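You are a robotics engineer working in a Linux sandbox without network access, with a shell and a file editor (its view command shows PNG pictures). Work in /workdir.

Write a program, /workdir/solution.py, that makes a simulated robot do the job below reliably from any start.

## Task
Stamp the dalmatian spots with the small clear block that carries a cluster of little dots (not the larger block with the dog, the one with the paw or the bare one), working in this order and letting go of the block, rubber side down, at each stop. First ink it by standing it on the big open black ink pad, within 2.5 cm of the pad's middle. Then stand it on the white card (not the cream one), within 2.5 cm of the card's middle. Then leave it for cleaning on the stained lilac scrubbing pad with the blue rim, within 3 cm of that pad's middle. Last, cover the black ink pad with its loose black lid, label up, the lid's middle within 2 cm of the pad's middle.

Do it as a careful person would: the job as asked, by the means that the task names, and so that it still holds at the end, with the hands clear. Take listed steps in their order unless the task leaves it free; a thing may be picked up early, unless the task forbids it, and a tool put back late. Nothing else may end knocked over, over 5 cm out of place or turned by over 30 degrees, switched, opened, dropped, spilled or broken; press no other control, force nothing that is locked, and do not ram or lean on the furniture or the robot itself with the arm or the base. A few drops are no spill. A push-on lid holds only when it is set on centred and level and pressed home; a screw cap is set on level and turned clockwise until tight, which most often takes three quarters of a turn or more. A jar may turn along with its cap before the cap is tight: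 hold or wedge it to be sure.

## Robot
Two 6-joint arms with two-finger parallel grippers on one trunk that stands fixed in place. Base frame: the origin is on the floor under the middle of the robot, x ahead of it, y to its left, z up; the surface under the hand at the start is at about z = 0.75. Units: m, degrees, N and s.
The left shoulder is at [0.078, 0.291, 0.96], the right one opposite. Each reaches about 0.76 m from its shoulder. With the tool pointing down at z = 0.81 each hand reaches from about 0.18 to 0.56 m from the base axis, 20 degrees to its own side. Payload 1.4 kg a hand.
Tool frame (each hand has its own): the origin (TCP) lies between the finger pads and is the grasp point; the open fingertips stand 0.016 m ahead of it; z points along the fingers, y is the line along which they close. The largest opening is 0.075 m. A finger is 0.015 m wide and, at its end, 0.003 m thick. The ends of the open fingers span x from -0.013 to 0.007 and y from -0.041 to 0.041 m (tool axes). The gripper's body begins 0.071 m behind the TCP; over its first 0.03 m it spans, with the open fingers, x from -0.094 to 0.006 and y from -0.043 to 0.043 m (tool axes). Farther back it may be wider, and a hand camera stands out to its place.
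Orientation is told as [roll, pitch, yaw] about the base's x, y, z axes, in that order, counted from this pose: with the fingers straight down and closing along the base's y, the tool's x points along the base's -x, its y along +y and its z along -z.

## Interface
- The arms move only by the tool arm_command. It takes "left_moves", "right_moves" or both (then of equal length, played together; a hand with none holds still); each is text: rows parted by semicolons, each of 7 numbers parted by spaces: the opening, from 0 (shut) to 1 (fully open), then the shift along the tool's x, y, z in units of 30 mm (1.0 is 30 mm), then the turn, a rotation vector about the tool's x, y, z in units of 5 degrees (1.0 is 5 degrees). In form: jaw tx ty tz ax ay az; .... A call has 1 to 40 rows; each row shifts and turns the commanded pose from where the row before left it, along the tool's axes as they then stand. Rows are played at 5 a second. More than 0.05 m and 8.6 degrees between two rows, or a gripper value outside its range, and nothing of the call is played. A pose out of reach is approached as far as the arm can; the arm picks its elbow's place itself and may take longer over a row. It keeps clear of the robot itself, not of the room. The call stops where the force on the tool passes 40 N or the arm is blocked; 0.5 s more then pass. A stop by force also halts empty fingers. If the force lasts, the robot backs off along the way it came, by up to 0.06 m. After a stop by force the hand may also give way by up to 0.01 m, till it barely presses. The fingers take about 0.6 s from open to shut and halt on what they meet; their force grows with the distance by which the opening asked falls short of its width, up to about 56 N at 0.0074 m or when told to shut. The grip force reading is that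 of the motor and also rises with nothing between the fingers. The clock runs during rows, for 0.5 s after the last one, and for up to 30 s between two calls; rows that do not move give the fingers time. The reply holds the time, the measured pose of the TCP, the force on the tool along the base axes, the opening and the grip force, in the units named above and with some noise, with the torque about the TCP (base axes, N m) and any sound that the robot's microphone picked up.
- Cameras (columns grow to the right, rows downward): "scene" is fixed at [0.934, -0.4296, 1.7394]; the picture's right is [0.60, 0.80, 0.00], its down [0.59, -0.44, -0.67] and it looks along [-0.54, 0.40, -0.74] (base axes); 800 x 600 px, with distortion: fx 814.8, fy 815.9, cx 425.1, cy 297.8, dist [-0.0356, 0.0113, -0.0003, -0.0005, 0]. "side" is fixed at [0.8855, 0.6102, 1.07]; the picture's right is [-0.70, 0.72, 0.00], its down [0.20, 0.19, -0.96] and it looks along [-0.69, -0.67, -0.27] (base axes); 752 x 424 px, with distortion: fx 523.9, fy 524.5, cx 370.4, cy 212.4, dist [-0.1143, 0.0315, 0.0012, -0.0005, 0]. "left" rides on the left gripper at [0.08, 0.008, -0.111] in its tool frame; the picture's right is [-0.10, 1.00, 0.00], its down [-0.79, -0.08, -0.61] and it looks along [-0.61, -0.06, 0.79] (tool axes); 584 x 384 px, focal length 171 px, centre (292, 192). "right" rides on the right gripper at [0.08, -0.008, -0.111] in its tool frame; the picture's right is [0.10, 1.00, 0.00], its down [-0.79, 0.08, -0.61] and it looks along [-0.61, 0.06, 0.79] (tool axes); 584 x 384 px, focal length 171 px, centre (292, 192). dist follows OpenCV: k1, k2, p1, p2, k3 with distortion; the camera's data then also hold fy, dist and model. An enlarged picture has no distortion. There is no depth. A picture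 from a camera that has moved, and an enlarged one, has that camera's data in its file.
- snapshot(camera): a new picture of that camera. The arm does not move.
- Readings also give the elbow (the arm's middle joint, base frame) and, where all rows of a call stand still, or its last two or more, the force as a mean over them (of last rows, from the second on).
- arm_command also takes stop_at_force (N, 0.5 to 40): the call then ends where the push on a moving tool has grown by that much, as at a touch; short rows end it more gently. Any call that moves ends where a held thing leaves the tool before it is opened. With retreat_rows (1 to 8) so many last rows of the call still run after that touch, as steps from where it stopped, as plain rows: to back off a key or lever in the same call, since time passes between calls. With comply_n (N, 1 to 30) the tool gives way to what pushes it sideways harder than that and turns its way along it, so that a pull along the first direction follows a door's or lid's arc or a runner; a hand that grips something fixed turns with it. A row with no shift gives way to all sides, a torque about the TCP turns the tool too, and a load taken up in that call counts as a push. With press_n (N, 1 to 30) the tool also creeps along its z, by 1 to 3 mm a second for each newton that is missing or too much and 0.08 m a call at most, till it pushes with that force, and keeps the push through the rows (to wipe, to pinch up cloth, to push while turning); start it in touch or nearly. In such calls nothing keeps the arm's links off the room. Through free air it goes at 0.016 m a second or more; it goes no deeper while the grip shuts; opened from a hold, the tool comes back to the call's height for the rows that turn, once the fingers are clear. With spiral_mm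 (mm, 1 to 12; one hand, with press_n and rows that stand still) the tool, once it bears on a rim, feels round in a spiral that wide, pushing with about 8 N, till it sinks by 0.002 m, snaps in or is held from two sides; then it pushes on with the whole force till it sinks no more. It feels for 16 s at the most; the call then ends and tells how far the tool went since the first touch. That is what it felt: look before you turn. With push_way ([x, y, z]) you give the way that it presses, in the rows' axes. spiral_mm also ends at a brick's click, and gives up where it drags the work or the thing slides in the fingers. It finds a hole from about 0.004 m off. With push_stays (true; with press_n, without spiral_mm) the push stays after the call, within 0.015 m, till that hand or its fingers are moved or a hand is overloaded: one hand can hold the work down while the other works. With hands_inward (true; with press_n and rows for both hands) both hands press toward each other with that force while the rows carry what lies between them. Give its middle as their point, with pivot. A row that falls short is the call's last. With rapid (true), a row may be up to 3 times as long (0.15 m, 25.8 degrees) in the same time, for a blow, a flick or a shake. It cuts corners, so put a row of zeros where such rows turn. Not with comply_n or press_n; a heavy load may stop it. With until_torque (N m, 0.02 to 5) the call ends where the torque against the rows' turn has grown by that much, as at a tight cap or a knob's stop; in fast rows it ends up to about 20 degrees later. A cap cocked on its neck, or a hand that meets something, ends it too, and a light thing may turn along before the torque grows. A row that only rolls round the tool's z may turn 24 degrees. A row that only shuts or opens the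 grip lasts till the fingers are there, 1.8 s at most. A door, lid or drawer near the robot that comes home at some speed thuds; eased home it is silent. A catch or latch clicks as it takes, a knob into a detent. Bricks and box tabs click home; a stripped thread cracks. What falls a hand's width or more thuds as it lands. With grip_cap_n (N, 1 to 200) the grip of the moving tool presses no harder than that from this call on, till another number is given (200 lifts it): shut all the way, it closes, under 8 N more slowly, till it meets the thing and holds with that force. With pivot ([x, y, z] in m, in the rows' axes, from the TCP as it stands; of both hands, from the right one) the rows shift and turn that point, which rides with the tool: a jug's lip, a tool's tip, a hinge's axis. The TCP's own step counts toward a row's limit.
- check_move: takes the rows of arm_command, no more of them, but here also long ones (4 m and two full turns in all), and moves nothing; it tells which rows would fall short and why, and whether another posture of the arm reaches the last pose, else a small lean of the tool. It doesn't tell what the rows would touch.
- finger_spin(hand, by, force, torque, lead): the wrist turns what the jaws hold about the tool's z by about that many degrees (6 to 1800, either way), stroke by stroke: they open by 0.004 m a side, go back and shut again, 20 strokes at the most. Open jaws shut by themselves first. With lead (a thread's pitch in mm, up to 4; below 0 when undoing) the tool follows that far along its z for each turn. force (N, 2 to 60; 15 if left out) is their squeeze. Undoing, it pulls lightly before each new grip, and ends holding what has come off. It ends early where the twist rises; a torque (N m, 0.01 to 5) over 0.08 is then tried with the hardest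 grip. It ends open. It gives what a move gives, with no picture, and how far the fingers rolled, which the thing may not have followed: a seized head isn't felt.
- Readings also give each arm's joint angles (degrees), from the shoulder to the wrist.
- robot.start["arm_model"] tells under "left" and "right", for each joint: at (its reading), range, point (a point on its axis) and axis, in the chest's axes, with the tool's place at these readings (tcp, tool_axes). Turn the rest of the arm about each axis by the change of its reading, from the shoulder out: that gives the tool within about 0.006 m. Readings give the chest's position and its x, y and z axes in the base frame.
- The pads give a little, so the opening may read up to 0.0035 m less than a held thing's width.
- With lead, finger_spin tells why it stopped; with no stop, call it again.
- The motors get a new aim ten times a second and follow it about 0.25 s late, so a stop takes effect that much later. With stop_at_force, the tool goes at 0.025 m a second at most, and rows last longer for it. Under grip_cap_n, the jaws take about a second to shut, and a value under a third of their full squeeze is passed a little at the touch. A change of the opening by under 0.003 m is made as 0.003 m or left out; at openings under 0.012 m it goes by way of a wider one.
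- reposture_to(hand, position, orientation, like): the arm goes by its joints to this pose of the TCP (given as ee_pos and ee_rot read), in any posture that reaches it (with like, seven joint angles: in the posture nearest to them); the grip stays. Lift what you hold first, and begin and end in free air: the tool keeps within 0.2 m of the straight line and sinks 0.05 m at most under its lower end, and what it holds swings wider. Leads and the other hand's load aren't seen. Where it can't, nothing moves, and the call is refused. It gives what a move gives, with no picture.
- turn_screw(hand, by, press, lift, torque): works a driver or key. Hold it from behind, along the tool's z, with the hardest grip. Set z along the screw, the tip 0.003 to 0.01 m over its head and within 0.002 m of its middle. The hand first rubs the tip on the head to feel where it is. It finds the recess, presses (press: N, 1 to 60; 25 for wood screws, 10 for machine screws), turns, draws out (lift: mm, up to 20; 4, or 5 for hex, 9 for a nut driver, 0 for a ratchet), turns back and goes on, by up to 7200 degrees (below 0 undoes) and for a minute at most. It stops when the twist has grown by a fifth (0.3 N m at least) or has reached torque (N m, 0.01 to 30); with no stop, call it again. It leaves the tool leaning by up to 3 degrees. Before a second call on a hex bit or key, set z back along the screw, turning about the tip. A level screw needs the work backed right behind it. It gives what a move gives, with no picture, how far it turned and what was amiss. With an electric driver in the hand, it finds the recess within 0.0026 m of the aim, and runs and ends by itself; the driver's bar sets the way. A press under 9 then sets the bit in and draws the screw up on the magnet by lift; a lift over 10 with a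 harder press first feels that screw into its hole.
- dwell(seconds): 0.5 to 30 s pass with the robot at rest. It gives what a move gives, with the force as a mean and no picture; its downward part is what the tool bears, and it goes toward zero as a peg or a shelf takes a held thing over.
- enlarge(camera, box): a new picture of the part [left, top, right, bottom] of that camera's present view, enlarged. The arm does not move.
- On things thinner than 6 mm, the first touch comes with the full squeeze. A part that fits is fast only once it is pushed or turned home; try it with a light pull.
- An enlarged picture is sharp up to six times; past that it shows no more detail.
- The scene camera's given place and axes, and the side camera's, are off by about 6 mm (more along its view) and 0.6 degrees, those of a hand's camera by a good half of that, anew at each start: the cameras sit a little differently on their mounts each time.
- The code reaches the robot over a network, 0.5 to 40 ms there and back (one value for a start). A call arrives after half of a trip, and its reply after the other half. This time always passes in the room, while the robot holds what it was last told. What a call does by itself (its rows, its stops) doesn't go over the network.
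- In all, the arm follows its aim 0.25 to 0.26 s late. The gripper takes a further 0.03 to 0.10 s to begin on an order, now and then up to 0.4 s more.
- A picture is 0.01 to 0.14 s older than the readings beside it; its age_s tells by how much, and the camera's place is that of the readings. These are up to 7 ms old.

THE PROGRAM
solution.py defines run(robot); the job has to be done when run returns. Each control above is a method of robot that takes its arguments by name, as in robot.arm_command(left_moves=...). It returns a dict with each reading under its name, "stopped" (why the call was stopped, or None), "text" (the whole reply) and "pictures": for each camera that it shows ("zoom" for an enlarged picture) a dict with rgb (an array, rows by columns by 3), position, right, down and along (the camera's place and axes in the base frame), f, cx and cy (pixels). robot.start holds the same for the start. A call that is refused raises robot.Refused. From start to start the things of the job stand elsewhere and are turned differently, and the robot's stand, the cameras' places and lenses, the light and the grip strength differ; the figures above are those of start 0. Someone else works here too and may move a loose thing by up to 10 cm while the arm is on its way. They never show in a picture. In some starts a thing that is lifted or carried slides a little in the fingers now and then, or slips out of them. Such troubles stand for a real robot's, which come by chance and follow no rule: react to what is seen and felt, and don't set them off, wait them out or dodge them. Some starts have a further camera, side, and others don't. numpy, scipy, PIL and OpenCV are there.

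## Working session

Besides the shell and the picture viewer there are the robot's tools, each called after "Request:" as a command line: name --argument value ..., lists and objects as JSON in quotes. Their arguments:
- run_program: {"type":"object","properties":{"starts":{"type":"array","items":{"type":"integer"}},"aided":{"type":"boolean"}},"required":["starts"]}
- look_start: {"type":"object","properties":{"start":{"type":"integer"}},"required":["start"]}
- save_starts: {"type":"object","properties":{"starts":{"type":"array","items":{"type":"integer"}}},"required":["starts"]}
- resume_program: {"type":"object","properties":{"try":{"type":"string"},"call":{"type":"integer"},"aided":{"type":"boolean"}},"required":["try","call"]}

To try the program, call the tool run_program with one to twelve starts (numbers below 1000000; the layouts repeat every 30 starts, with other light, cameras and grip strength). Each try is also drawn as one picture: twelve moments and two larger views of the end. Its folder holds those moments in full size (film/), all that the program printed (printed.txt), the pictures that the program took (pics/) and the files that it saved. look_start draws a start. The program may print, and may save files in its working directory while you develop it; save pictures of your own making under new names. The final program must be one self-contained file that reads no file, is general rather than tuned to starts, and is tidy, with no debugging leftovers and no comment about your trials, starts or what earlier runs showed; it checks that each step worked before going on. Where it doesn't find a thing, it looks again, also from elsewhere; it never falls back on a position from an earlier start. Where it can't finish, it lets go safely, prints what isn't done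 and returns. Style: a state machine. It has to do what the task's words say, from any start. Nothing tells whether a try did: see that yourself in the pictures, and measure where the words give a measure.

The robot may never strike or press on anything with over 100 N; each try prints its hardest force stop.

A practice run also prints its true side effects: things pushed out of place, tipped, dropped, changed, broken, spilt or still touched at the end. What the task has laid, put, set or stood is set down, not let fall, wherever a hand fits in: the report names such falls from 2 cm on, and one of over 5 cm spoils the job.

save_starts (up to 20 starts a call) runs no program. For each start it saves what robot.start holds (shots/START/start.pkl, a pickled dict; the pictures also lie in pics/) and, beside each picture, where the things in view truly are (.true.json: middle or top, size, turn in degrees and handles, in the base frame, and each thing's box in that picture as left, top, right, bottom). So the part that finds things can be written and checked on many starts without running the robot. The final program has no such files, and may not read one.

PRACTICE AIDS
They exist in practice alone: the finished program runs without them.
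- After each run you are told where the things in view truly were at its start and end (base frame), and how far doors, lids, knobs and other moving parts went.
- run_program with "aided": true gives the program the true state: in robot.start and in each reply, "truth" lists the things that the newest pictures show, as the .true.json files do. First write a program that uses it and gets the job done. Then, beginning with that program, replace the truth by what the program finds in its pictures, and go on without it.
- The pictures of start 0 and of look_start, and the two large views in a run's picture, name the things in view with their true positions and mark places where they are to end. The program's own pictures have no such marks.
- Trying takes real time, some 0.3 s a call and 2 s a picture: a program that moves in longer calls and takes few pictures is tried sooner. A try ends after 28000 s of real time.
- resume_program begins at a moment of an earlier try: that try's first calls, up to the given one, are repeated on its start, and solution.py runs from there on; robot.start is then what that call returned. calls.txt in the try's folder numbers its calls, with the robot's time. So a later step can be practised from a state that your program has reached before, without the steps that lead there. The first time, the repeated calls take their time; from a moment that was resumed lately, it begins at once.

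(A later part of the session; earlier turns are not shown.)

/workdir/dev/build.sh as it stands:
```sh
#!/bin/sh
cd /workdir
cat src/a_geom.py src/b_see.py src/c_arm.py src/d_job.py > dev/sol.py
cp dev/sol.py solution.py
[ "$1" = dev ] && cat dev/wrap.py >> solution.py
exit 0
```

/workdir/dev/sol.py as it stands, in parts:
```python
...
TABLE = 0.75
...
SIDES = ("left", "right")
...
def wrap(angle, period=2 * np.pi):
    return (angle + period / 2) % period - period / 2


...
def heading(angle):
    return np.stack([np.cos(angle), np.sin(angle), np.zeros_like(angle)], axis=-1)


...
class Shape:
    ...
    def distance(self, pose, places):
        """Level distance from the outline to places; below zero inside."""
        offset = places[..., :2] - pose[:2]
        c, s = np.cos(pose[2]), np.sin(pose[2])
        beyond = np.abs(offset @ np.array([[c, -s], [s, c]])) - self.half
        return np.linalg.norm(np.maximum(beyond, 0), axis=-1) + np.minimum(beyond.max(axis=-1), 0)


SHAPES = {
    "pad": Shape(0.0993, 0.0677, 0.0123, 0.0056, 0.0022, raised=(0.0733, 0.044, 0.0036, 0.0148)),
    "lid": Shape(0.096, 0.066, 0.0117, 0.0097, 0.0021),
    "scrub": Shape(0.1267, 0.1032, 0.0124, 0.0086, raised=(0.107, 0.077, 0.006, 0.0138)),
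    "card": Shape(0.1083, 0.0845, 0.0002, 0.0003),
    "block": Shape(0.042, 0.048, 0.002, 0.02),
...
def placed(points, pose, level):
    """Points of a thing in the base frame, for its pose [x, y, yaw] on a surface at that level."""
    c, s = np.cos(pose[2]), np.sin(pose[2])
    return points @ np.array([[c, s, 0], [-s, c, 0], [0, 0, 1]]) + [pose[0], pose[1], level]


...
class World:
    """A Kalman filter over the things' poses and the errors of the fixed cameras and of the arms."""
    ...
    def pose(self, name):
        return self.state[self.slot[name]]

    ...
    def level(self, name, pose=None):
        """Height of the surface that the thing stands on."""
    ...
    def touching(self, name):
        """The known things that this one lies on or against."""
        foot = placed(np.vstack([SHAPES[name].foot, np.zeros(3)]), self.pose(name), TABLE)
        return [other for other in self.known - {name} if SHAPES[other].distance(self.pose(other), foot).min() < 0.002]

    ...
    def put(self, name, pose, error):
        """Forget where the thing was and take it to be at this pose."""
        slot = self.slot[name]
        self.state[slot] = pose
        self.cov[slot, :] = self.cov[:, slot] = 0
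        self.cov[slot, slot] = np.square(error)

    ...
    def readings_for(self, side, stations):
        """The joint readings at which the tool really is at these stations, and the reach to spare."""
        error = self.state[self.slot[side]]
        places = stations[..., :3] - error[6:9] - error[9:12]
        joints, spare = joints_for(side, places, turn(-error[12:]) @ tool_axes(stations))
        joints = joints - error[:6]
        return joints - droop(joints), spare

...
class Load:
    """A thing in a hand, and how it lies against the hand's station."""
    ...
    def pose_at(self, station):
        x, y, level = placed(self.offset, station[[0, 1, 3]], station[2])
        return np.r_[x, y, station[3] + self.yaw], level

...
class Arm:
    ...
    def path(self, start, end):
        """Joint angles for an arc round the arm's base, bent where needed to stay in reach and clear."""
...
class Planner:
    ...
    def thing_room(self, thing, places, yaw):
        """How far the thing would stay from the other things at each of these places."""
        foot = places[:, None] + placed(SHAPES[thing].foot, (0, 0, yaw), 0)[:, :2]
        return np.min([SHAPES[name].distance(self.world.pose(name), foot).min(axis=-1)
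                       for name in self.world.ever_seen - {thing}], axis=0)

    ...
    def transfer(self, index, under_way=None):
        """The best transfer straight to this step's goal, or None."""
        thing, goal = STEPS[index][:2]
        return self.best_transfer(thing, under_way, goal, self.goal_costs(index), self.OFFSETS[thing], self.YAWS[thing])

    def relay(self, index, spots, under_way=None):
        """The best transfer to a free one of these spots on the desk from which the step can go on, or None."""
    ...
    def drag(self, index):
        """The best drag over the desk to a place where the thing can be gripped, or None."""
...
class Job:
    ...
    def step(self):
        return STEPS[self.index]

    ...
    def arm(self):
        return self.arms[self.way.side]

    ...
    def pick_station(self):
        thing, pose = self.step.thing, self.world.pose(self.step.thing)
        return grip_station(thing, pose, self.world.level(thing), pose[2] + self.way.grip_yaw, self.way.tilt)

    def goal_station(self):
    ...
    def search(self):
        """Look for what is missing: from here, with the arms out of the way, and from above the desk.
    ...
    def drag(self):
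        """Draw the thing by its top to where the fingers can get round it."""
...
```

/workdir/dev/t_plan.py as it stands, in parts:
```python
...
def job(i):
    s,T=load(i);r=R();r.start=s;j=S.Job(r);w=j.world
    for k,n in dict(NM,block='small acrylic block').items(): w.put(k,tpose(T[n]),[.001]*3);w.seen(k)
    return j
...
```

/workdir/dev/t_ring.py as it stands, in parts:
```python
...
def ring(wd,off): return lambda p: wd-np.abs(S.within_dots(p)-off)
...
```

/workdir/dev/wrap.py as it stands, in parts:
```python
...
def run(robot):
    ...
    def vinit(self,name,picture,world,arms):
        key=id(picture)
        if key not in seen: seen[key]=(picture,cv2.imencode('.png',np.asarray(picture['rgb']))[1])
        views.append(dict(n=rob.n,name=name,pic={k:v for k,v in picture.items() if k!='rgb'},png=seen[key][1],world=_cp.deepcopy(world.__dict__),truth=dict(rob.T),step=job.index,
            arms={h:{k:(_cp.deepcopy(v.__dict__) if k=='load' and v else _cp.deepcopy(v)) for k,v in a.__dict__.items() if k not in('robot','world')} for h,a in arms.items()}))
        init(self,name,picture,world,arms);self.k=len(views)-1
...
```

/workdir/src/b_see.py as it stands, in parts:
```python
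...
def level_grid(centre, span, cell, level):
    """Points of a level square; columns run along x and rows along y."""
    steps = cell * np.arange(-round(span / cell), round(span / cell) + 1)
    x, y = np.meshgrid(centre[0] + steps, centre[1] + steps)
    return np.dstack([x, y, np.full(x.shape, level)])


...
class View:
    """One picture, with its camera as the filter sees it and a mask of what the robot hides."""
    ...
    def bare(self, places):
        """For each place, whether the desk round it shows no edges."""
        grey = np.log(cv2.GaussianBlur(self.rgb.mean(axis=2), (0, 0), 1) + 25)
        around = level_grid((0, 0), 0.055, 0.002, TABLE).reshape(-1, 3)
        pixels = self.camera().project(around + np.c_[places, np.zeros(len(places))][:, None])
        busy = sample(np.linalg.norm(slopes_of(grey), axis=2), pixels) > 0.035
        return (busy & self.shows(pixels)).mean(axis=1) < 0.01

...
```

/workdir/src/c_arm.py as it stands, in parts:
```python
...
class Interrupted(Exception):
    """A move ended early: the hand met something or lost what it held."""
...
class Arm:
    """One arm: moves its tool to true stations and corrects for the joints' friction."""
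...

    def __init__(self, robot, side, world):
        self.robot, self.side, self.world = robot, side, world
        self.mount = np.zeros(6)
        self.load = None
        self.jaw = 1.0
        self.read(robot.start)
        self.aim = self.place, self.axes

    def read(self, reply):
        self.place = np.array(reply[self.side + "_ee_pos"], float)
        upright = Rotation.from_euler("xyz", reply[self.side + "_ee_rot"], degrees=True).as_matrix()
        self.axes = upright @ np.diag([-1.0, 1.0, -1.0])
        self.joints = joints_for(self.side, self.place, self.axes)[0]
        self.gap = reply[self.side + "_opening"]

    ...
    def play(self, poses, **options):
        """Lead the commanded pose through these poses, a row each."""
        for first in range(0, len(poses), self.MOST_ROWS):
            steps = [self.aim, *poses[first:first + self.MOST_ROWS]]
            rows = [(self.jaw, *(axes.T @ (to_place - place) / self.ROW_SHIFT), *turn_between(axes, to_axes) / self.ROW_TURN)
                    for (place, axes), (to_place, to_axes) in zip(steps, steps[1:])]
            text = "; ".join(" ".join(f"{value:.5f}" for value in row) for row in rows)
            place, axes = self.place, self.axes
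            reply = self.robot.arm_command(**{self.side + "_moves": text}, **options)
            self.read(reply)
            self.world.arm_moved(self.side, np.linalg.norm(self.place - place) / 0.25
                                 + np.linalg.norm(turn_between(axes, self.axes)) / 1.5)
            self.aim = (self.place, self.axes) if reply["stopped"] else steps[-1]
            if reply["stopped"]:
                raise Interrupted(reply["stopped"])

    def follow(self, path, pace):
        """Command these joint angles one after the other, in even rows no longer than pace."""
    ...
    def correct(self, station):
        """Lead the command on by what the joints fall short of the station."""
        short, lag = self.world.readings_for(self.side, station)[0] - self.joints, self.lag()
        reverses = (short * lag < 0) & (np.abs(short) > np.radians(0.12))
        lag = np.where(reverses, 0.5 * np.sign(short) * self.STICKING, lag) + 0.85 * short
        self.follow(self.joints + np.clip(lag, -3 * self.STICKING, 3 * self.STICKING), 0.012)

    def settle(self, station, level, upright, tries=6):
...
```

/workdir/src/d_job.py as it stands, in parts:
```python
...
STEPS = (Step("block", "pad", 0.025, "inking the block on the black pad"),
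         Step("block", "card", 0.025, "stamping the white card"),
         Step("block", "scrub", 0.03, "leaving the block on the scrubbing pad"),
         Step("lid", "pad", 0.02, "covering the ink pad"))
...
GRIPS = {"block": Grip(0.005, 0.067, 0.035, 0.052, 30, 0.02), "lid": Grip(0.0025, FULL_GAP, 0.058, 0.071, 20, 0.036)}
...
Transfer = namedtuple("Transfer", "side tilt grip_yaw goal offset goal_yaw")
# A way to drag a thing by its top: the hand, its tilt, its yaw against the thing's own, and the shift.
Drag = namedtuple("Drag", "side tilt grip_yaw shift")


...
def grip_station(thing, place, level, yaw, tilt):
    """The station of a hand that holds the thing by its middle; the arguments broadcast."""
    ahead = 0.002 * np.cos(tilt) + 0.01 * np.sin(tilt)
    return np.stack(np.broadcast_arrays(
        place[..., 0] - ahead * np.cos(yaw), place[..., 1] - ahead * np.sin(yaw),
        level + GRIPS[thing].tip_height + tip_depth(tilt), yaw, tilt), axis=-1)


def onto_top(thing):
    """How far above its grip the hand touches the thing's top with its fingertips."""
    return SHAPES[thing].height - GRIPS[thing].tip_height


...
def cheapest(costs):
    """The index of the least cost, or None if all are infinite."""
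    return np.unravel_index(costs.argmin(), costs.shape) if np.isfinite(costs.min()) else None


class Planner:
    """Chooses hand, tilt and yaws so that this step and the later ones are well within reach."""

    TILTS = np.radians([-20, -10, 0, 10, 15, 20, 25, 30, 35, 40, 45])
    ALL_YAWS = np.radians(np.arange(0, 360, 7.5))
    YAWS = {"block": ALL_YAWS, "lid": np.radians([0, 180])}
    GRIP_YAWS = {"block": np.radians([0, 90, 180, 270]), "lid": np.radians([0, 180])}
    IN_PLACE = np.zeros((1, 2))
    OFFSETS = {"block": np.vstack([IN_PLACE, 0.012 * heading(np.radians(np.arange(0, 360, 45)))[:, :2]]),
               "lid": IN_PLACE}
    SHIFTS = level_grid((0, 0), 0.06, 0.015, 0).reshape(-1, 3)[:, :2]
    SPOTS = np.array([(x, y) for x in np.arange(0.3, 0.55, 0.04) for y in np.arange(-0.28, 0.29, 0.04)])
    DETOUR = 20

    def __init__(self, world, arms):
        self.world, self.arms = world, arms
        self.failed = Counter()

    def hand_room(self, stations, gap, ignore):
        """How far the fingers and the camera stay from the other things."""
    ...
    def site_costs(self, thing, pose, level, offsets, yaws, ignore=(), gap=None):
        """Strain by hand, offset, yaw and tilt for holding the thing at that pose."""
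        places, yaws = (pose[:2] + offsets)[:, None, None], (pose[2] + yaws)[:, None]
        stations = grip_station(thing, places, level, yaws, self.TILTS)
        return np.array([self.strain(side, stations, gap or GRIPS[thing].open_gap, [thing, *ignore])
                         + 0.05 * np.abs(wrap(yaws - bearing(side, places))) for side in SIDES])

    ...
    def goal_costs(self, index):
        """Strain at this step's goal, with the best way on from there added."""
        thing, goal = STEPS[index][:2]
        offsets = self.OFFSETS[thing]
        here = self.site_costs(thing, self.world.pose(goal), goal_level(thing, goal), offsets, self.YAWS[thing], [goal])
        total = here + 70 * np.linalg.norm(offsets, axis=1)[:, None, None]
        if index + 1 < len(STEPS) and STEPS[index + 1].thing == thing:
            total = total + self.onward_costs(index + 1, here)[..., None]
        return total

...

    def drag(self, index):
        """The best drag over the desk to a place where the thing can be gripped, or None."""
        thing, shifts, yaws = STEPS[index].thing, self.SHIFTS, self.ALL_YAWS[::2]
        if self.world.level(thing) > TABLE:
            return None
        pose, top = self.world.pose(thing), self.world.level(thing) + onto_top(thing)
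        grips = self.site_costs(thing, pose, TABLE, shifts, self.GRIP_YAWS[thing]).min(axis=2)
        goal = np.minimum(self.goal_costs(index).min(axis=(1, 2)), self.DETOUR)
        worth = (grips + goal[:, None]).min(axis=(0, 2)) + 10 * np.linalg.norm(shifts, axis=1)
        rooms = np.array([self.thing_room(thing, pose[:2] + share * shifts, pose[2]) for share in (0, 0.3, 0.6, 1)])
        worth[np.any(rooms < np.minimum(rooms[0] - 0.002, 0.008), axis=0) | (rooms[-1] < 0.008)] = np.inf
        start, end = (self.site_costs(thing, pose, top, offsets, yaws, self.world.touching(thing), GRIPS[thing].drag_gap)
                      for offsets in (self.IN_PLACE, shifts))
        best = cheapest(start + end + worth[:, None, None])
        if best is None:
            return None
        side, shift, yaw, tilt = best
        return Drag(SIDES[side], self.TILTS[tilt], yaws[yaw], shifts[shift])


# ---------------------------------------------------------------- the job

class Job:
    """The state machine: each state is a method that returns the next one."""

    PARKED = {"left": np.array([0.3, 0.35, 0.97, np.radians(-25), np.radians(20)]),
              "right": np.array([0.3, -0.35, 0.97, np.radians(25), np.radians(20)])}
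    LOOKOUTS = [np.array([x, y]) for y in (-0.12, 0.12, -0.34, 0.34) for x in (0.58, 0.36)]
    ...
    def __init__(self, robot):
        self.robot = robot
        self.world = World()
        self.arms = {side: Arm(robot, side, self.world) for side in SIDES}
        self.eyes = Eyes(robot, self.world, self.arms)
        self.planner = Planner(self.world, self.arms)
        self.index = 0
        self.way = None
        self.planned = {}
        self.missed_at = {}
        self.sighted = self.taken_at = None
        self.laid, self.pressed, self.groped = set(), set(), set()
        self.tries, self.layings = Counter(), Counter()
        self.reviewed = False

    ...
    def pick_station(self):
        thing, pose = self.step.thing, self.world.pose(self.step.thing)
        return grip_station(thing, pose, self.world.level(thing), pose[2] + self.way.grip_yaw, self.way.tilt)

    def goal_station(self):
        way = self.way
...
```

View /workdir/view/m0.png

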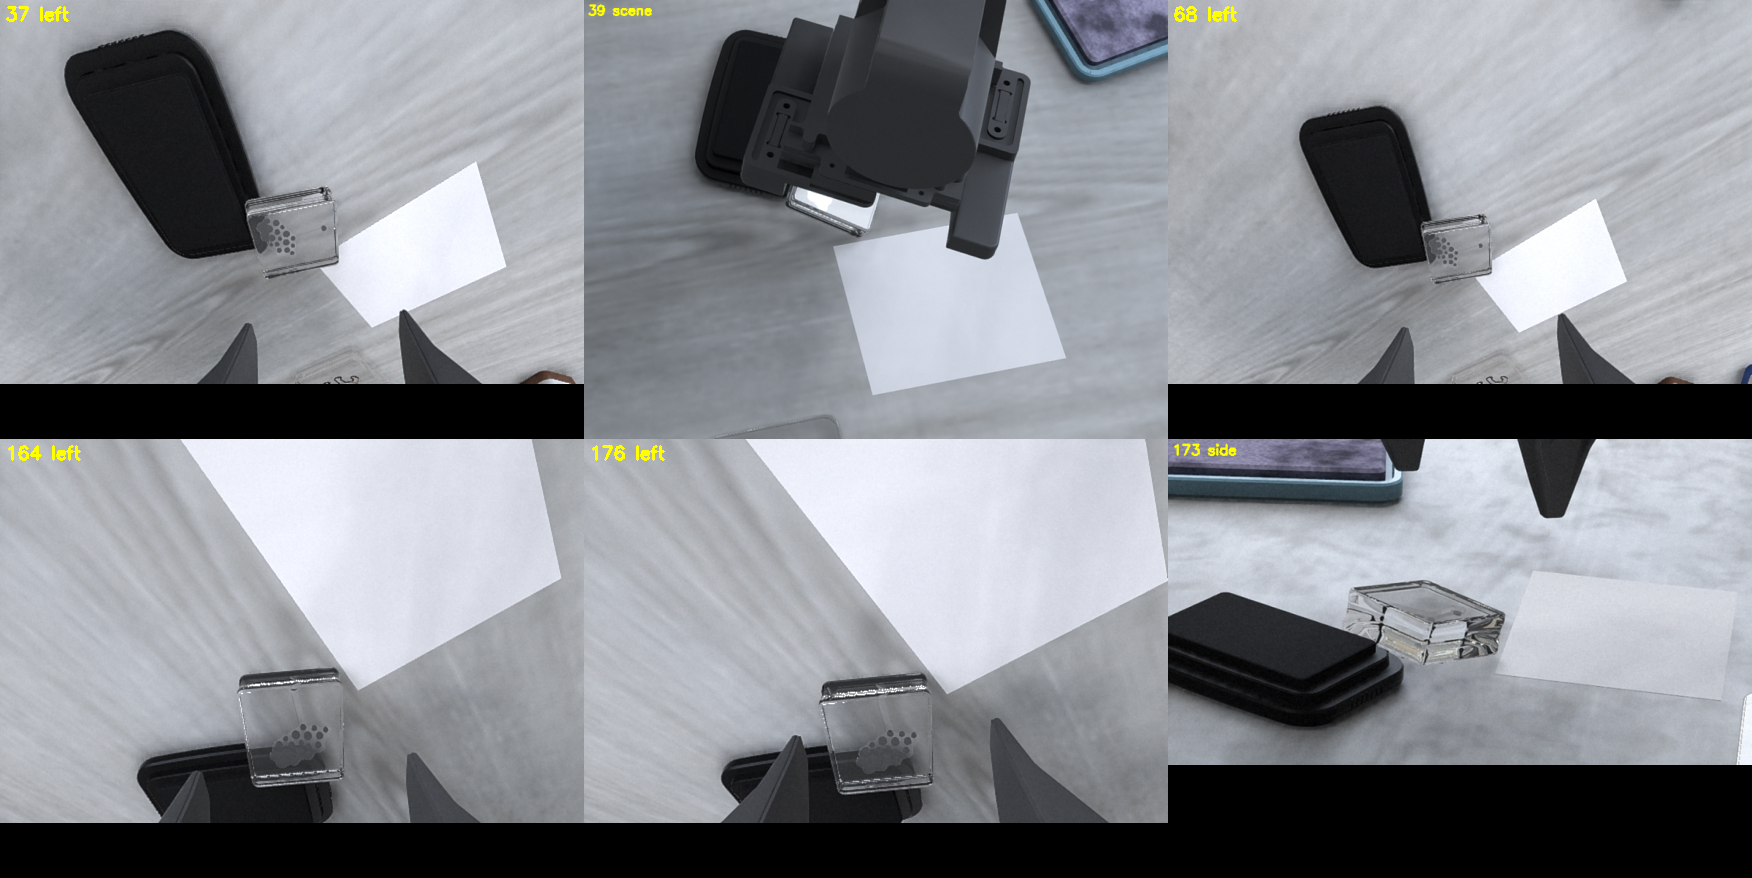

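```bash
cd /workdir && cat > dev/t_lag.py <<'E'
import sys,re,glob,numpy as np
sys.path.insert(0,'/workdir/dev');import sol as S
np.set_printoptions(precision=2,suppress=True,linewidth=200)
num=lambda s:np.array([float(x) for x in s.split()])
def load(r):
    out={'left':[],'right':[]};last={}
    for l in open(r+'/dev.txt'):
        m=re.search(r'(move|corr) (\w+) \[([^\]]*)\] \[([^\]]*)\] err \[([^\]]*)\] \[([^\]]*)\] lag \[([^\]]*)\]',l)
        if not m: continue
        st=np.r_[num(m[3]),np.radians(num(m[4]))];e=np.r_[num(m[5])/1e3,np.radians(num(m[6]))]
        q=np.degrees(S.World().readings_for(m[2],st+e)[0]);qt=np.degrees(S.World().readings_for(m[2],st)[0])
        if m[2] in last: out[m[2]].append((m[1],q,q-last[m[2]],num(m[7]),st,e))
        last[m[2]]=q
    return out
if __name__=='__main__':
  for r in sorted(glob.glob('runs/01[234]_*')):
    for h,D in load(r).items():
        D=[d for d in D if d[0]=='move' and d[4][2]>0.795]
        if len(D)<8: continue
        q,dq,lag=(np.array([d[k] for d in D]) for k in(1,2,3));e=np.array([d[5] for d in D])
        row=[]
        for j in range(6):
            ok=abs(dq[:,j])>1.5
            A=np.c_[np.ones(ok.sum()),np.sign(dq[ok,j])];c=np.linalg.lstsq(A,lag[ok,j],rcond=None)[0] if ok.sum()>3 else np.zeros(2)
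            row.append(f"{c[0]:5.2f}±{c[1]:4.2f}({np.std(lag[ok,j]-A@c):.1f})")
        print(r[5:].ljust(12),h[0],len(D),*row,'rms',(np.sqrt((e[:,:3]**2).mean(0))*1e3).round(1))
E
python dev/t_lag.py 2>/dev/null
```

```text
012_start23  l 13 -0.04±0.19(0.1) -0.09±0.65(0.3) -0.10±0.49(0.4)  0.05±0.35(0.4)  0.00±0.00(0.3) -0.03±0.33(0.2) rms [1.7 1.1 2.9]
012_start23  r 18 -0.04±0.15(0.2) -0.09±0.72(0.3)  0.03±0.30(0.4) -0.04±0.18(0.2)  0.08±0.30(0.1) -0.15±0.22(0.2) rms [1.1 1.4 2.8]
012_start25  l 18  0.11±0.31(0.2)  0.05±0.84(0.4) -0.56±0.23(0.3)  0.31±0.00(0.4) -0.05±0.45(0.2)  0.31±0.38(0.2) rms [2.4 1.5 4.4]
012_start25  r 9  0.04±0.13(0.2)  0.02±0.85(0.3) -0.17±0.45(0.4)  0.21±0.12(0.4)  0.00±0.00(0.1)  0.08±0.26(0.1) rms [1.1 0.7 1.9]
012_start26  l 13  0.08±0.24(0.4)  0.09±0.88(0.2) -0.22±0.45(0.3)  0.03±0.29(0.2)  0.00±0.00(0.6)  0.49±0.75(0.1) rms [1.6 1.2 3.4]
012_start26  r 24  0.12±0.15(0.2) -0.15±0.63(0.4) -0.09±0.24(0.4)  0.23±0.20(0.4)  0.00±0.32(0.2)  0.20±0.08(0.3) rms [1.4 1.5 2.9]
012_start29  l 13  0.00±0.00(0.2) -0.04±0.55(0.4) -0.04±0.43(0.5)  0.09±0.36(0.4)  0.01±0.16(0.1)  0.07±0.17(0.0) rms [1.7 1.4 2.6]
012_start29  r 16  0.02±0.13(0.2) -0.14±0.52(0.5) -0.23±0.38(0.3)  0.15±0.20(0.3)  0.13±0.12(0.3)  0.07±0.10(0.2) rms [1.5 1.2 1.9]
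012_start7   l 13 -0.10±0.15(0.2) -0.18±0.76(0.4)  0.16±0.40(0.5) -0.10±0.10(0.4)  0.00±0.00(0.5) -0.04±0.44(0.3) rms [1.3 0.9 3.5]
012_start7   r 16 -0.01±0.09(0.1)  0.12±0.89(0.3) -0.41±0.47(0.5)  0.36±0.13(0.3) -0.03±0.30(0.1)  0.03±0.34(0.2) rms [1.7 0.8 2.2]
012_start9   l 13  0.14±0.05(0.1)  0.21±0.65(0.4) -0.51±0.38(0.5)  0.20±0.14(0.4)  0.00±0.00(0.3)  0.00±0.00(0.2) rms [1.9 1.4 2.3]
012_start9   r 22 -0.15±0.17(0.1) -0.06±0.71(0.4)  0.07±0.36(0.5)  0.13±0.25(0.4) -0.00±0.33(0.1) -0.12±0.44(0.2) rms [1.2 1.4 3. ]
013_start41  l 14  0.10±-0.01(0.1) -0.03±0.58(0.4) -0.13±0.59(0.4)  0.00±0.37(0.4)  0.00±0.00(0.3)  0.00±0.00(0.4) rms [1.9 1.4 3.5]
013_start41  r 20 -0.00±0.11(0.1) -0.17±0.73(0.3)  0.03±0.28(0.6)  0.04±0.12(0.4)  0.11±0.46(0.2) -0.05±0.38(0.3) rms [1.8 1.  2.6]
013_start46  l 13 -0.10±0.08(0.1)  0.09±0.70(0.4)  0.06±0.44(0.5) -0.05±0.29(0.3)  0.00±0.00(0.3) -0.18±0.19(0.1) rms [1.5 1.  2.5]
013_start46  r 17 -0.08±0.33(0.1) -0.12±0.67(0.4) -0.08±0.25(0.6)  0.15±0.20(0.5)  0.11±0.41(0.2) -0.04±0.29(0.3) rms [1.3 1.3 3. ]
013_start47  l 21 -0.06±0.08(0.2)  0.06±0.71(0.5)  0.06±0.47(0.6) -0.15±0.23(0.5) -0.00±0.42(0.2) -0.27±0.12(0.2) rms [1.9 1.  2.6]
013_start47  r 22 -0.05±0.21(0.1) -0.24±0.68(0.4)  0.20±0.19(0.7) -0.06±0.05(0.5)  0.02±0.34(0.1) -0.01±0.24(0.2) rms [1.2 1.4 2.5]
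013_start48  l 13  0.00±0.00(0.3)  0.11±0.83(0.3) -0.19±0.18(0.3)  0.02±0.05(0.4)  0.00±0.00(0.3)  0.00±0.00(0.4) rms [1.6 1.3 3.6]
013_start48  r 19 -0.04±0.20(0.1) -0.01±0.65(0.3) -0.02±0.35(0.3) -0.07±0.20(0.3)  0.01±0.35(0.1)  0.01±0.35(0.1) rms [1.5 0.9 1.8]
013_start50  l 19  0.01±0.16(0.1) -0.05±0.89(0.4) -0.09±0.37(0.4) -0.03±0.16(0.4) -0.03±0.41(0.2)  0.10±0.35(0.2) rms [1.6 1.3 3.5]
013_start50  r 11  0.02±0.21(0.1) -0.03±0.74(0.2) -0.12±0.33(0.3)  0.24±0.11(0.4)  0.08±0.29(0.2)  0.04±0.31(0.1) rms [0.8 0.5 1.3]
013_start51  l 13  0.09±0.19(0.1)  0.11±0.64(0.4) -0.29±0.59(0.4)  0.15±0.23(0.4)  0.00±0.00(0.4)  0.00±0.00(0.3) rms [1.9 0.8 2.5]
013_start51  r 17 -0.09±0.24(0.1)  0.13±0.75(0.3) -0.38±0.39(0.4)  0.20±0.20(0.3)  0.30±0.17(0.2) -0.10±0.30(0.2) rms [1.4 1.1 2. ]
013_start52  l 19  0.01±0.15(0.1) -0.02±0.89(0.3) -0.28±0.27(0.4)  0.16±0.32(0.4)  0.02±0.35(0.1)  0.06±0.29(0.1) rms [1.7 1.3 3.4]
013_start52  r 22 -0.15±0.23(0.2)  0.09±0.81(0.3) -0.19±0.32(0.5)  0.32±-0.03(0.4)  0.04±0.38(0.1) -0.11±0.33(0.2) rms [1.3 0.9 1.5]
013_start54  l 14  0.02±0.31(0.3)  0.02±0.73(0.4) -0.21±0.48(0.5)  0.13±0.37(0.3)  0.00±0.00(0.3)  0.06±0.19(0.3) rms [1.5 1.2 2.4]
013_start54  r 17 -0.04±0.17(0.1)  0.09±0.80(0.3) -0.27±0.25(0.4)  0.20±0.16(0.4) -0.04±0.41(0.1)  0.07±0.38(0.2) rms [1.7 1.1 2.5]
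014_start1   l 39  0.03±0.18(0.2) -0.12±0.60(0.4) -0.27±0.26(0.4)  0.30±0.18(0.4) -0.07±0.34(0.3) -0.03±0.20(0.2) rms [1.4 0.8 2.7]
014_start1   r 22 -0.20±0.56(0.3) -1.04±0.25(0.6)  1.06±-0.22(1.1) -0.01±-0.13(0.8)  0.53±0.34(0.3) -0.34±0.59(0.4) rms [4.  1.1 3.9]
014_start15  l 13 -0.31±0.41(0.2) -0.89±0.46(0.8)  0.72±0.47(0.5) -0.02±0.40(0.6) -0.41±0.42(0.2) -0.03±0.47(0.4) rms [2.8 2.6 5.7]
014_start15  r 23  0.01±0.24(0.1) -0.11±0.84(0.2)  0.02±0.39(0.3) -0.01±0.21(0.3) -0.09±0.30(0.0)  0.16±0.35(0.2) rms [1.2 0.8 2.4]
014_start40  l 22  0.02±0.18(0.1) -0.07±0.73(0.4) -0.04±0.26(0.3)  0.02±0.11(0.3) -0.04±0.33(0.1)  0.13±0.49(0.2) rms [1.3 1.6 2. ]
014_start40  r 13  0.00±0.00(0.3) -0.37±0.76(0.2) -0.11±0.47(0.2)  0.28±0.27(0.4)  0.00±0.00(0.2)  0.16±0.27(0.2) rms [1.  2.4 3.2]
014_start42  l 28  0.07±0.29(0.2) -0.30±0.83(0.3)  0.19±0.40(0.3) -0.07±0.25(0.3) -0.02±0.37(0.2)  0.10±0.39(0.2) rms [1.3 1.  3.3]
014_start43  l 13  0.11±0.15(0.1)  0.09±0.80(0.2) -0.19±0.51(0.3)  0.10±0.27(0.3) -0.07±0.10(0.1) -0.08±0.20(0.1) rms [1.6 0.9 2.5]
014_start43  r 22 -0.04±0.19(0.1) -0.18±0.76(0.2) -0.00±0.25(0.4)  0.12±0.06(0.3)  0.00±0.23(0.2)  0.08±0.38(0.1) rms [1.  0.7 2. ]
014_start44  l 21 -0.02±0.24(0.2) -0.31±0.75(0.4)  0.14±0.36(0.4) -0.03±0.25(0.3) -0.12±0.36(0.1)  0.23±0.30(0.2) rms [1.1 1.3 3.4]
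014_start44  r 16 -0.14±0.38(0.1) -0.57±0.54(0.3)  0.40±0.18(0.4) -0.38±0.30(0.2)  0.14±0.35(0.2) -0.15±0.34(0.2) rms [1.2 1.2 2.7]
014_start45  l 13  0.07±0.20(0.1) -0.20±0.89(0.4) -0.08±0.37(0.6)  0.25±0.18(0.5) -0.14±0.37(0.0)  0.06±0.38(0.0) rms [1.3 1.2 4.4]
014_start45  r 17 -0.07±0.20(0.1)  0.00±0.75(0.3) -0.09±0.26(0.4)  0.09±0.20(0.3) -0.08±0.28(0.2) -0.11±0.37(0.1) rms [1.2 0.6 2.1]
014_start49  l 13  0.14±0.33(0.3) -0.04±0.63(0.2) -0.29±0.26(0.3)  0.05±0.21(0.3)  0.00±0.00(0.5)  0.00±0.00(0.7) rms [1.6 1.3 2.2]
014_start49  r 11  0.02±0.07(0.1) -0.18±0.64(0.7)  0.02±0.23(0.4)  0.10±0.18(0.2)  0.00±0.23(0.2)  0.11±0.29(0.3) rms [1.1 0.7 2.6]
014_start53  l 13  0.07±-0.01(0.1) -0.18±0.85(0.3) -0.02±0.44(0.4)  0.05±0.31(0.4)  0.00±0.00(0.2)  0.00±0.00(0.3) rms [1.4 1.1 2.5]
014_start53  r 18 -0.05±0.14(0.2) -0.16±0.75(0.4)  0.12±0.26(0.6) -0.20±0.11(0.4)  0.00±0.29(0.2) -0.05±0.20(0.3) rms [1.4 1.1 2.4]
014_start55  l 19 -0.04±0.04(0.1) -0.18±0.84(0.3) -0.32±0.20(0.4)  0.20±0.25(0.5)  0.01±0.26(0.1) -0.02±0.13(0.1) rms [1.9 1.6 4.9]
014_start55  r 14 -0.04±0.17(0.1)  0.07±0.84(0.2) -0.26±0.27(0.4)  0.10±0.10(0.4) -0.11±0.29(0.2) -0.07±0.29(0.2) rms [2.1 0.9 1.7]
```

```bash
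cd /workdir && cat dev/t_plan.py; nproc; python - <<'E'
import re,glob,numpy as np
# moves by the other worker: jumps of true positions between logged moments
for r in sorted(glob.glob('/workdir/runs/0*')):
    try: L=[l for l in open(r+'/dev.txt') if 'TRUTH' in l]
    except: continue
    last={}
    for l in L:
        T={m[1]:(np.array([float(x) for x in m[2].split(',')]),m[3]) for m in re.finditer(r'(\w+) \[([^\]]*)\] (\S+) (\S+)',l.split('TRUTH')[1])}
        for k,(p,y) in T.items():
            if k in last and k!='block' and p[2]<.76 and last[k][0][2]<.76 and .025<np.linalg.norm(p-last[k][0])<.13: print(r[14:],l[:12],k,last[k],p,y)
            last[k]=(p,y)
E
```

```text
import sys,time; sys.path.insert(0,'/workdir/dev')
from fit1 import load,tpose,NM,np
import sol as S
class R: pass
def sim(j,spots=None):
    w=j.world;out=[];j.index=0
    for _ in range(10):
        if j.index==4: break
        p=j.planner
        t=j.way=p.transfer(j.index) or p.relay(j.index,p.SPOTS if spots is None else spots) or p.drag(j.index)
        if t is None: out.append('NONE');j.index+=1;continue
        th=j.step.thing;a=j.pick_station()
        if isinstance(t,S.Drag):
            out.append(f"DRAG {th} {t.side[0]} t{np.degrees(t.tilt):.0f} y{np.degrees(S.wrap(a[3])):.0f} {t.shift.round(3)}");w.put(th,w.pose(th)+np.r_[t.shift,0],[.001]*3);continue
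        j.arm.load=S.Load(th,w.pose(th),w.level(th),a);b=j.goal_station()
        out.append(f"{'' if t.goal else 'RELAY '+str(t.offset.round(2))}{t.side[0]} t{np.degrees(t.tilt):3.0f} {np.degrees(S.wrap(a[3]-S.bearing(t.side,a))):4.0f}>{np.degrees(S.wrap(b[3]-S.bearing(t.side,b))):4.0f} {'o' if t.offset.any() else ' '} s{1e3*min(w.readings_for(t.side,S.raised(x,h))[1] for x in (a,b) for h in (0,S.HOVER)):3.0f}")
        w.put(th,j.arm.load.pose_at(b)[0],[.001]*3);j.arm.load=None
        if t.goal: j.index+=1
    return out
def job(i):
    s,T=load(i);r=R();r.start=s;j=S.Job(r);w=j.world
    for k,n in dict(NM,block='small acrylic block').items(): w.put(k,tpose(T[n]),[.001]*3);w.seen(k)
    return j
if __name__=='__main__':
  for i in range(30):
    j=job(i);t0=time.time();p=j.planner
    spots=p.SPOTS[j.eyes.view('scene',j.robot.start['pictures']['scene']).bare(p.SPOTS)]
    print(i,len(spots),*sim(j,spots),'%.1fs'%(time.time()-t0),sep=' | ')
2
008_start12 [121 126.2]  lid (array([ 0.546, -0.291,  0.755]), '-45.0') [ 0.62  -0.327  0.756] -54.0
008_start13 [155 173.0]  lid (array([ 0.227, -0.274,  0.755]), '-90.0') [ 0.252 -0.271  0.755] -91.0
009_start14 [173 187.8]  lid (array([ 0.322, -0.33 ,  0.755]), '-90.0') [ 0.267 -0.324  0.756] -89.0
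012_start23 [113 136.2]  lid (array([ 0.233, -0.16 ,  0.755]), '-90.0') [ 0.259 -0.169  0.755] -90.0
012_start26 [115 134.4]  lid (array([ 0.232, -0.154,  0.755]), '-90.0') [ 0.259 -0.159  0.755] -90.0
014_start1 [399 532.2]  pad (array([0.417, 0.042, 0.757]), '-26.0') [0.408 0.073 0.757] -40.0
014_start55 [119 130.3]  lid (array([ 0.45 , -0.276,  0.755]), '-90.0') [ 0.534 -0.313  0.755] -89.0
```

```bash
cd /workdir && cat > dev/t_cover.py <<'E'
import sys,time; sys.path.insert(0,'/workdir/dev')
from t_plan import *
import pickle
thing=sys.argv[1];N=int(sys.argv[2]);rng=np.random.default_rng(int(sys.argv[3]) if len(sys.argv)>3 else 0)
first={'lid':3,'block':0,'pad':0,'card':0,'scrub':0}[thing]
def sim2(j,spots,first):
    w=j.world;out=[];j.index=first
    for _ in range(12):
        if j.index==4: return True,out
        p=j.planner
        t=j.way=p.transfer(j.index) or p.relay(j.index,spots) or p.drag(j.index)
        if t is None: return False,out+[f'NONE{j.index}']
        th=j.step.thing;a=j.pick_station()
        if isinstance(t,S.Drag):
            out.append(f"DRAG {th} {t.side[0]} t{np.degrees(t.tilt):.0f} y{np.degrees(S.wrap(a[3])):.0f} {t[3:]}");w.put(th,w.pose(th)+np.r_[t.shift,0],[.001]*3);continue
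        j.arm.load=S.Load(th,w.pose(th),w.level(th),a);b=j.goal_station()
        out.append('T' if t.goal else 'RELAY')
        w.put(th,j.arm.load.pose_at(b)[0],[.001]*3);j.arm.load=None
        if t.goal: j.index+=1
    return False,out
bad=n=0;t0=time.time();kinds={}
for i in range(30):
    for k in range(N):
        j=job(i);w=j.world;p=j.planner
        if k==0: spots=p.SPOTS[S.View('scene',j.robot.start['pictures']['scene'],w,j.arms).bare(p.SPOTS)]
        for _ in range(100):
            a=rng.uniform(0,6.283);d=rng.uniform(.05,.1);q=w.pose(thing)+np.r_[d*np.cos(a),d*np.sin(a),rng.uniform(-.3,.3)]
            if S.placed(S.SHAPES[thing].foot,q,0)[:,0].min()>.15 and p.thing_room(thing,q[None,:2],q[2])[0]>.005 and all(S.SHAPES[thing].distance(q,w.pose(o))>0 for o in S.SHAPES if o!=thing): break
        else: continue
        w.put(thing,q,[.001]*3);ok,out=sim2(j,spots,first);n+=1
        for o in out: kinds[o.split()[0]]=kinds.get(o.split()[0],0)+1
        if not ok: bad+=1;print(i,q[:2].round(3),round(np.degrees(S.wrap(q[2]))),out,flush=True)
print(thing,'bad',bad,'of',n,kinds,'%.0fs'%(time.time()-t0))
E
sh dev/build.sh dev; export OMP_NUM_THREADS=1; (python dev/t_cover.py lid 6 > /tmp/c1.txt 2>&1; python dev/t_cover.py block 2 >> /tmp/c1.txt 2>&1) & (for t in pad card scrub; do python dev/t_cover.py $t 2; done > /tmp/c2.txt 2>&1); wait; cat /tmp/c1.txt /tmp/c2.txt | cut -c1-200
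```

```text
26 [ 0.194 -0.106] -98 ['NONE3']
lid bad 1 of 180 {'DRAG': 25, 'T': 179, 'RELAY': 7, 'NONE3': 1} 20s
2 [ 0.711 -0.044] -92 ['NONE0']
block bad 1 of 60 {'T': 236, 'NONE0': 1, 'RELAY': 2, 'DRAG': 9} 36s
5 [ 0.581 -0.216] 93 ['T', 'T', 'T', 'DRAG lid r t10 y30 (array([0., 0.]),)', 'DRAG lid r t10 y30 (array([0., 0.]),)', 'DRAG lid r t10 y30 (array([0., 0.]),)', 'DRAG lid r t10 y30 (array([0., 0.]),)',
pad bad 1 of 60 {'T': 239, 'DRAG': 17, 'RELAY': 4} 39s
card bad 0 of 60 {'T': 240, 'RELAY': 2, 'DRAG': 8} 32s
scrub bad 0 of 60 {'T': 240, 'RELAY': 2, 'DRAG': 8} 34s
```

```bash
cd /workdir && python - <<'E'
p='src/d_job.py';s=open(p).read()
old=s[s.index('    def drag(self, index):\n        """The best drag'):s.index('# ---------------------------------------------------------------- the job')]
new='''    def drag(self, index):
        """The best drag over the desk to a place where the thing can be gripped, or None."""
        thing, shifts, yaws = STEPS[index].thing, self.SHIFTS, self.ALL_YAWS[::2]
        pose, gap = self.world.pose(thing), GRIPS[thing].drag_gap
        at_goal = self.goal_costs(index).min(axis=(1, 2))
        if self.world.level(thing) > TABLE + 0.004 or np.isinf(at_goal).all():
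            return None
        grips = self.site_costs(thing, pose, TABLE, shifts, self.GRIP_YAWS[thing]).min(axis=2)
        worth = (grips + np.minimum(at_goal, self.DETOUR)[:, None]).min(axis=(0, 2))
        worth += 10 * np.linalg.norm(shifts, axis=1)
        rooms = np.array([self.thing_room(thing, pose[:2] + share * shifts, pose[2]) for share in (0, 0.3, 0.6, 1)])
        worth[np.any(rooms < np.minimum(rooms[0] - 0.002, 0.008), axis=0) | (rooms[-1] < 0.008)] = np.inf
        top, against = TABLE + onto_top(thing), self.world.touching(thing)
        across = gap / 2 * heading(pose[2] + yaws + np.pi / 2)[:, :2]
        for touch in self.TOUCHES:
            tips = pose[:2] + touch + np.array([across, -across])
            on_top = np.where(SHAPES[thing].distance(pose, tips).max(axis=0) < -0.004, 0, np.inf)
            start, end = (self.site_costs(thing, pose, top, touch + offsets, yaws, against, gap)
                          for offsets in (self.IN_PLACE, shifts))
            best = cheapest(start + end + worth[:, None, None] + on_top[:, None])
            if best is not None:
                side, shift, yaw, tilt = best
                return Drag(SIDES[side], self.TILTS[tilt], yaws[yaw], touch, shifts[shift])
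        return None


'''
s=s.replace(old,new)
s=s.replace('''# A way to drag a thing by its top: the hand, its tilt, its yaw against the thing's own, and the shift.
Drag = namedtuple("Drag", "side tilt grip_yaw shift")''','''# A way to drag a thing by its top: the hand, its tilt, its yaw against the thing's own,
# where it touches from the thing's middle, and the shift.
Drag = namedtuple("Drag", "side tilt grip_yaw touch shift")''')
s=s.replace('''    YAWS = {"block": ALL_YAWS, "lid": np.radians([0, 180])}
''','''    YAWS = {"block": ALL_YAWS, "lid": np.radians([0, 180, -10, 10, 170, 190])}
''')
s=s.replace('''    OFFSETS = {"block": np.vstack([IN_PLACE, 0.012 * heading(np.radians(np.arange(0, 360, 45)))[:, :2]]),
               "lid": IN_PLACE}
    SHIFTS = level_grid((0, 0), 0.06, 0.015, 0).reshape(-1, 3)[:, :2]
''','''    OFFSETS = {"block": np.vstack([IN_PLACE, ring(0.012, 8)]), "lid": IN_PLACE}
    SHIFTS = np.vstack([ring(length, 16) for length in (0.015, 0.03, 0.045, 0.06, 0.08, 0.1)])
    TOUCHES = np.array([(0, 0), (0.012, 0), (0.022, 0), (-0.012, 0)])
''')
s=s.replace('''def onto_top(thing):''','''def ring(radius, count):
    return radius * heading(np.arange(count) * 2 * np.pi / count)[:, :2]


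def onto_top(thing):''')
s=s.replace('''        total = here + 70 * np.linalg.norm(offsets, axis=1)[:, None, None]
''','''        total = here + 70 * np.linalg.norm(offsets, axis=1)[:, None, None]
        if thing == "lid":
            total += 2 * self.DETOUR * (np.abs(np.sin(self.YAWS[thing])) > 0.1)[:, None]
''')
s=s.replace('''        thing, pose = self.step.thing, self.world.pose(self.step.thing)
        return grip_station(thing, pose, self.world.level(thing), pose[2] + self.way.grip_yaw, self.way.tilt)
''','''        thing, pose = self.step.thing, self.world.pose(self.step.thing)
        place = pose[:2] + (self.way.touch if isinstance(self.way, Drag) else 0)
        return grip_station(thing, place, self.world.level(thing), pose[2] + self.way.grip_yaw, self.way.tilt)
''')
open(p,'w').write(s)

p='src/c_arm.py';s=open(p).read()
s=s.replace('''    def __init__(self, robot, side, world):
        self.robot, self.side, self.world = robot, side, world
''','''    def __init__(self, robot, side, world, arms):
        self.robot, self.side, self.world, self.arms = robot, side, world, arms
''')
s=s.replace('''            self.aim = (self.place, self.axes) if reply["stopped"] else steps[-1]
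            if reply["stopped"]:
                raise Interrupted(reply["stopped"])
''','''            self.aim = steps[-1]
            if reply["stopped"]:
                for arm in self.arms.values():
                    arm.halt(reply)
                raise Interrupted(reply["stopped"])
''')
s=s.replace('''        self.read(robot.start)
        self.aim = self.place, self.axes

''','''        self.halt(robot.start)

    def halt(self, reply):
        """At the start and after a stop of either arm, the commanded pose is the measured one."""
        self.read(reply)
        self.aim = self.place, self.axes

''')
s=s.replace('''        lag = np.where(reverses, 0.5 * np.sign(short) * self.STICKING, lag) + 0.85 * short
        self.follow(self.joints + np.clip(lag, -3 * self.STICKING, 3 * self.STICKING), 0.012)
''','''        most = np.maximum(3 * self.STICKING, np.abs(lag))
        lag = np.where(reverses, 0.5 * np.sign(short) * self.STICKING, lag) + 0.85 * short
        self.follow(self.joints + np.clip(lag, -most, most), 0.012)
''')
open(p,'w').write(s)
p='src/d_job.py';s=open(p).read()
s=s.replace('''        self.arms = {side: Arm(robot, side, self.world) for side in SIDES}
''','''        self.arms = {}
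        self.arms.update({side: Arm(robot, side, self.world, self.arms) for side in SIDES})
''')
open(p,'w').write(s)
p='dev/wrap.py';s=open(p).read()
s=s.replace("if k not in('robot','world')}","if k not in('robot','world','arms')}")
open(p,'w').write(s)
E
sh dev/build.sh dev; export OMP_NUM_THREADS=1; (python dev/t_cover.py lid 12 > /tmp/c1.txt 2>&1; python dev/t_cover.py block 4 >> /tmp/c1.txt 2>&1) & (for t in pad card scrub; do python dev/t_cover.py $t 4; done > /tmp/c2.txt 2>&1); wait; cat /tmp/c1.txt /tmp/c2.txt | cut -c1-200; grep -n "lag" runs/014_start1/dev.txt | grep right | head -12 | sed -E 's/.*(move|corr) right/\1/' | cut -c1-150
```

```text
lid bad 0 of 360 {'DRAG': 50, 'T': 360, 'RELAY': 12} 41s
4 [ 0.708 -0.074] 62 ['NONE0']
22 [0.688 0.007] -24 ['NONE0']
25 [ 0.684 -0.035] -24 ['NONE0']
block bad 3 of 120 {'T': 468, 'NONE0': 3, 'DRAG': 18, 'RELAY': 4} 69s
5 [ 0.603 -0.2  ] 98 ['T', 'T', 'T', 'NONE3']
25 [ 0.583 -0.116] 104 ['T', 'T', 'T', 'NONE3']
pad bad 2 of 120 {'T': 478, 'NONE3': 2, 'RELAY': 4, 'DRAG': 16} 60s
2 [0.717 0.05 ] -85 ['T', 'NONE1']
5 [0.702 0.037] -81 ['T', 'NONE1']
28 [0.724 0.101] -80 ['T', 'NONE1']
card bad 3 of 120 {'T': 471, 'NONE1': 3, 'RELAY': 4, 'DRAG': 16} 58s
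scrub bad 0 of 120 {'T': 480, 'RELAY': 4, 'DRAG': 16} 54s
move [ 0.3  -0.35  0.97] [25. 20.] err [-0.3 -0.3  0.1] [0.1 0.1] lag [-0.11 -0.44  0.3   0.51  0.29 -0.13] F [3.0, 0.4, 1.8] gap 0.075
move [ 0.5018 -0.0527  0.8271] [14. 15.] err [-0.8  0.1  0.3] [ 0.2 -0.1] lag [ 0.15  0.74 -0.43  0.16 -0.35  0.35] F [-5.8, -4.1, 0.2] gap 0.067
move [ 0.5017 -0.0531  0.7971] [15. 15.] err [-0.3  0.4  1.4] [-0.   0.2] lag [-0.07  1.03  0.03 -0.14  0.25 -0.34] F [-1.1, -0.1, 0.8] gap 0.067
move [ 0.5019 -0.0532  0.7921] [15. 15.] err [-0.9 -0.5 -0.4] [ 0.3 -0.3] lag [-0.13  0.54  0.01 -0.73  0.21  0.02] F [-0.3, -1.2, -0.4] gap 0.067
move [ 0.5019 -0.0532  0.7721] [15. 15.] err [0.3 0.8 1. ] [ 0.1 -0. ] lag [-0.2   0.52  0.94 -0.76  0.11  0.22] F [-0.9, -0.1, 1.6] gap 0.067
move [ 0.5022 -0.0522  0.8061] [15. 15.] err [-1.9 -0.4 -4.6] [ 0.1 -0.8] lag [-0.03 -1.41 -0.02 -0.07 -0.18  0.08] F [-0.2, 0.2, -2.8] gap 0.0418
corr [ 0.5022 -0.0522  0.8061] [15. 15.] err [-0.1 -0.3 -0.6] [ 0.  -0.2] lag [ 0.01 -1.42  0.5  -0.3  -0.22  0.14] F [5.8, 2.7, -1.3] gap 0.0418
move [0.4001 0.0289 0.8061] [50. 15.] err [ 0.2 -1.6 -2.8] [ 0.  -0.4] lag [ 0.22 -1.1   0.61 -0.56  0.35 -0.12] F [4.5, 5.1, -0.2] gap 0.0418
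move [0.4001 0.0291 0.8039] [50. 15.] err [-0.7  0.1 -0. ] [ 0.  -0.4] lag [ 0.11 -1.06  0.16 -0.52  0.35 -0.23] F [-1.9, -1.3, -2.0] gap 0.0418
move [0.4002 0.0291 0.7859] [50. 15.] err [1.8 3.1 5.7] [0.1 0.6] lag [ 0.02  0.92  1.25 -0.87  0.2  -0.22] F [-0.1, -0.1, 2.0] gap 0.0418
move [0.4021 0.0321 0.8466] [50. 16.] err [-0.8 -0.9 -1.8] [ 0.1 -0.4] lag [ 0.08 -0.85 -0.6   0.35 -0.15  0.05] F [1.0, -0.7, -1.8] gap 0.0667
move [ 0.3  -0.35  0.97] [25. 20.] err [1.1 2.7 2.6] [-0.1 -0.3] lag [-0.78 -0.58  0.43  0.64  0.73 -1.03] F [4.0, -0.6, 1.5] gap 0.0667
```

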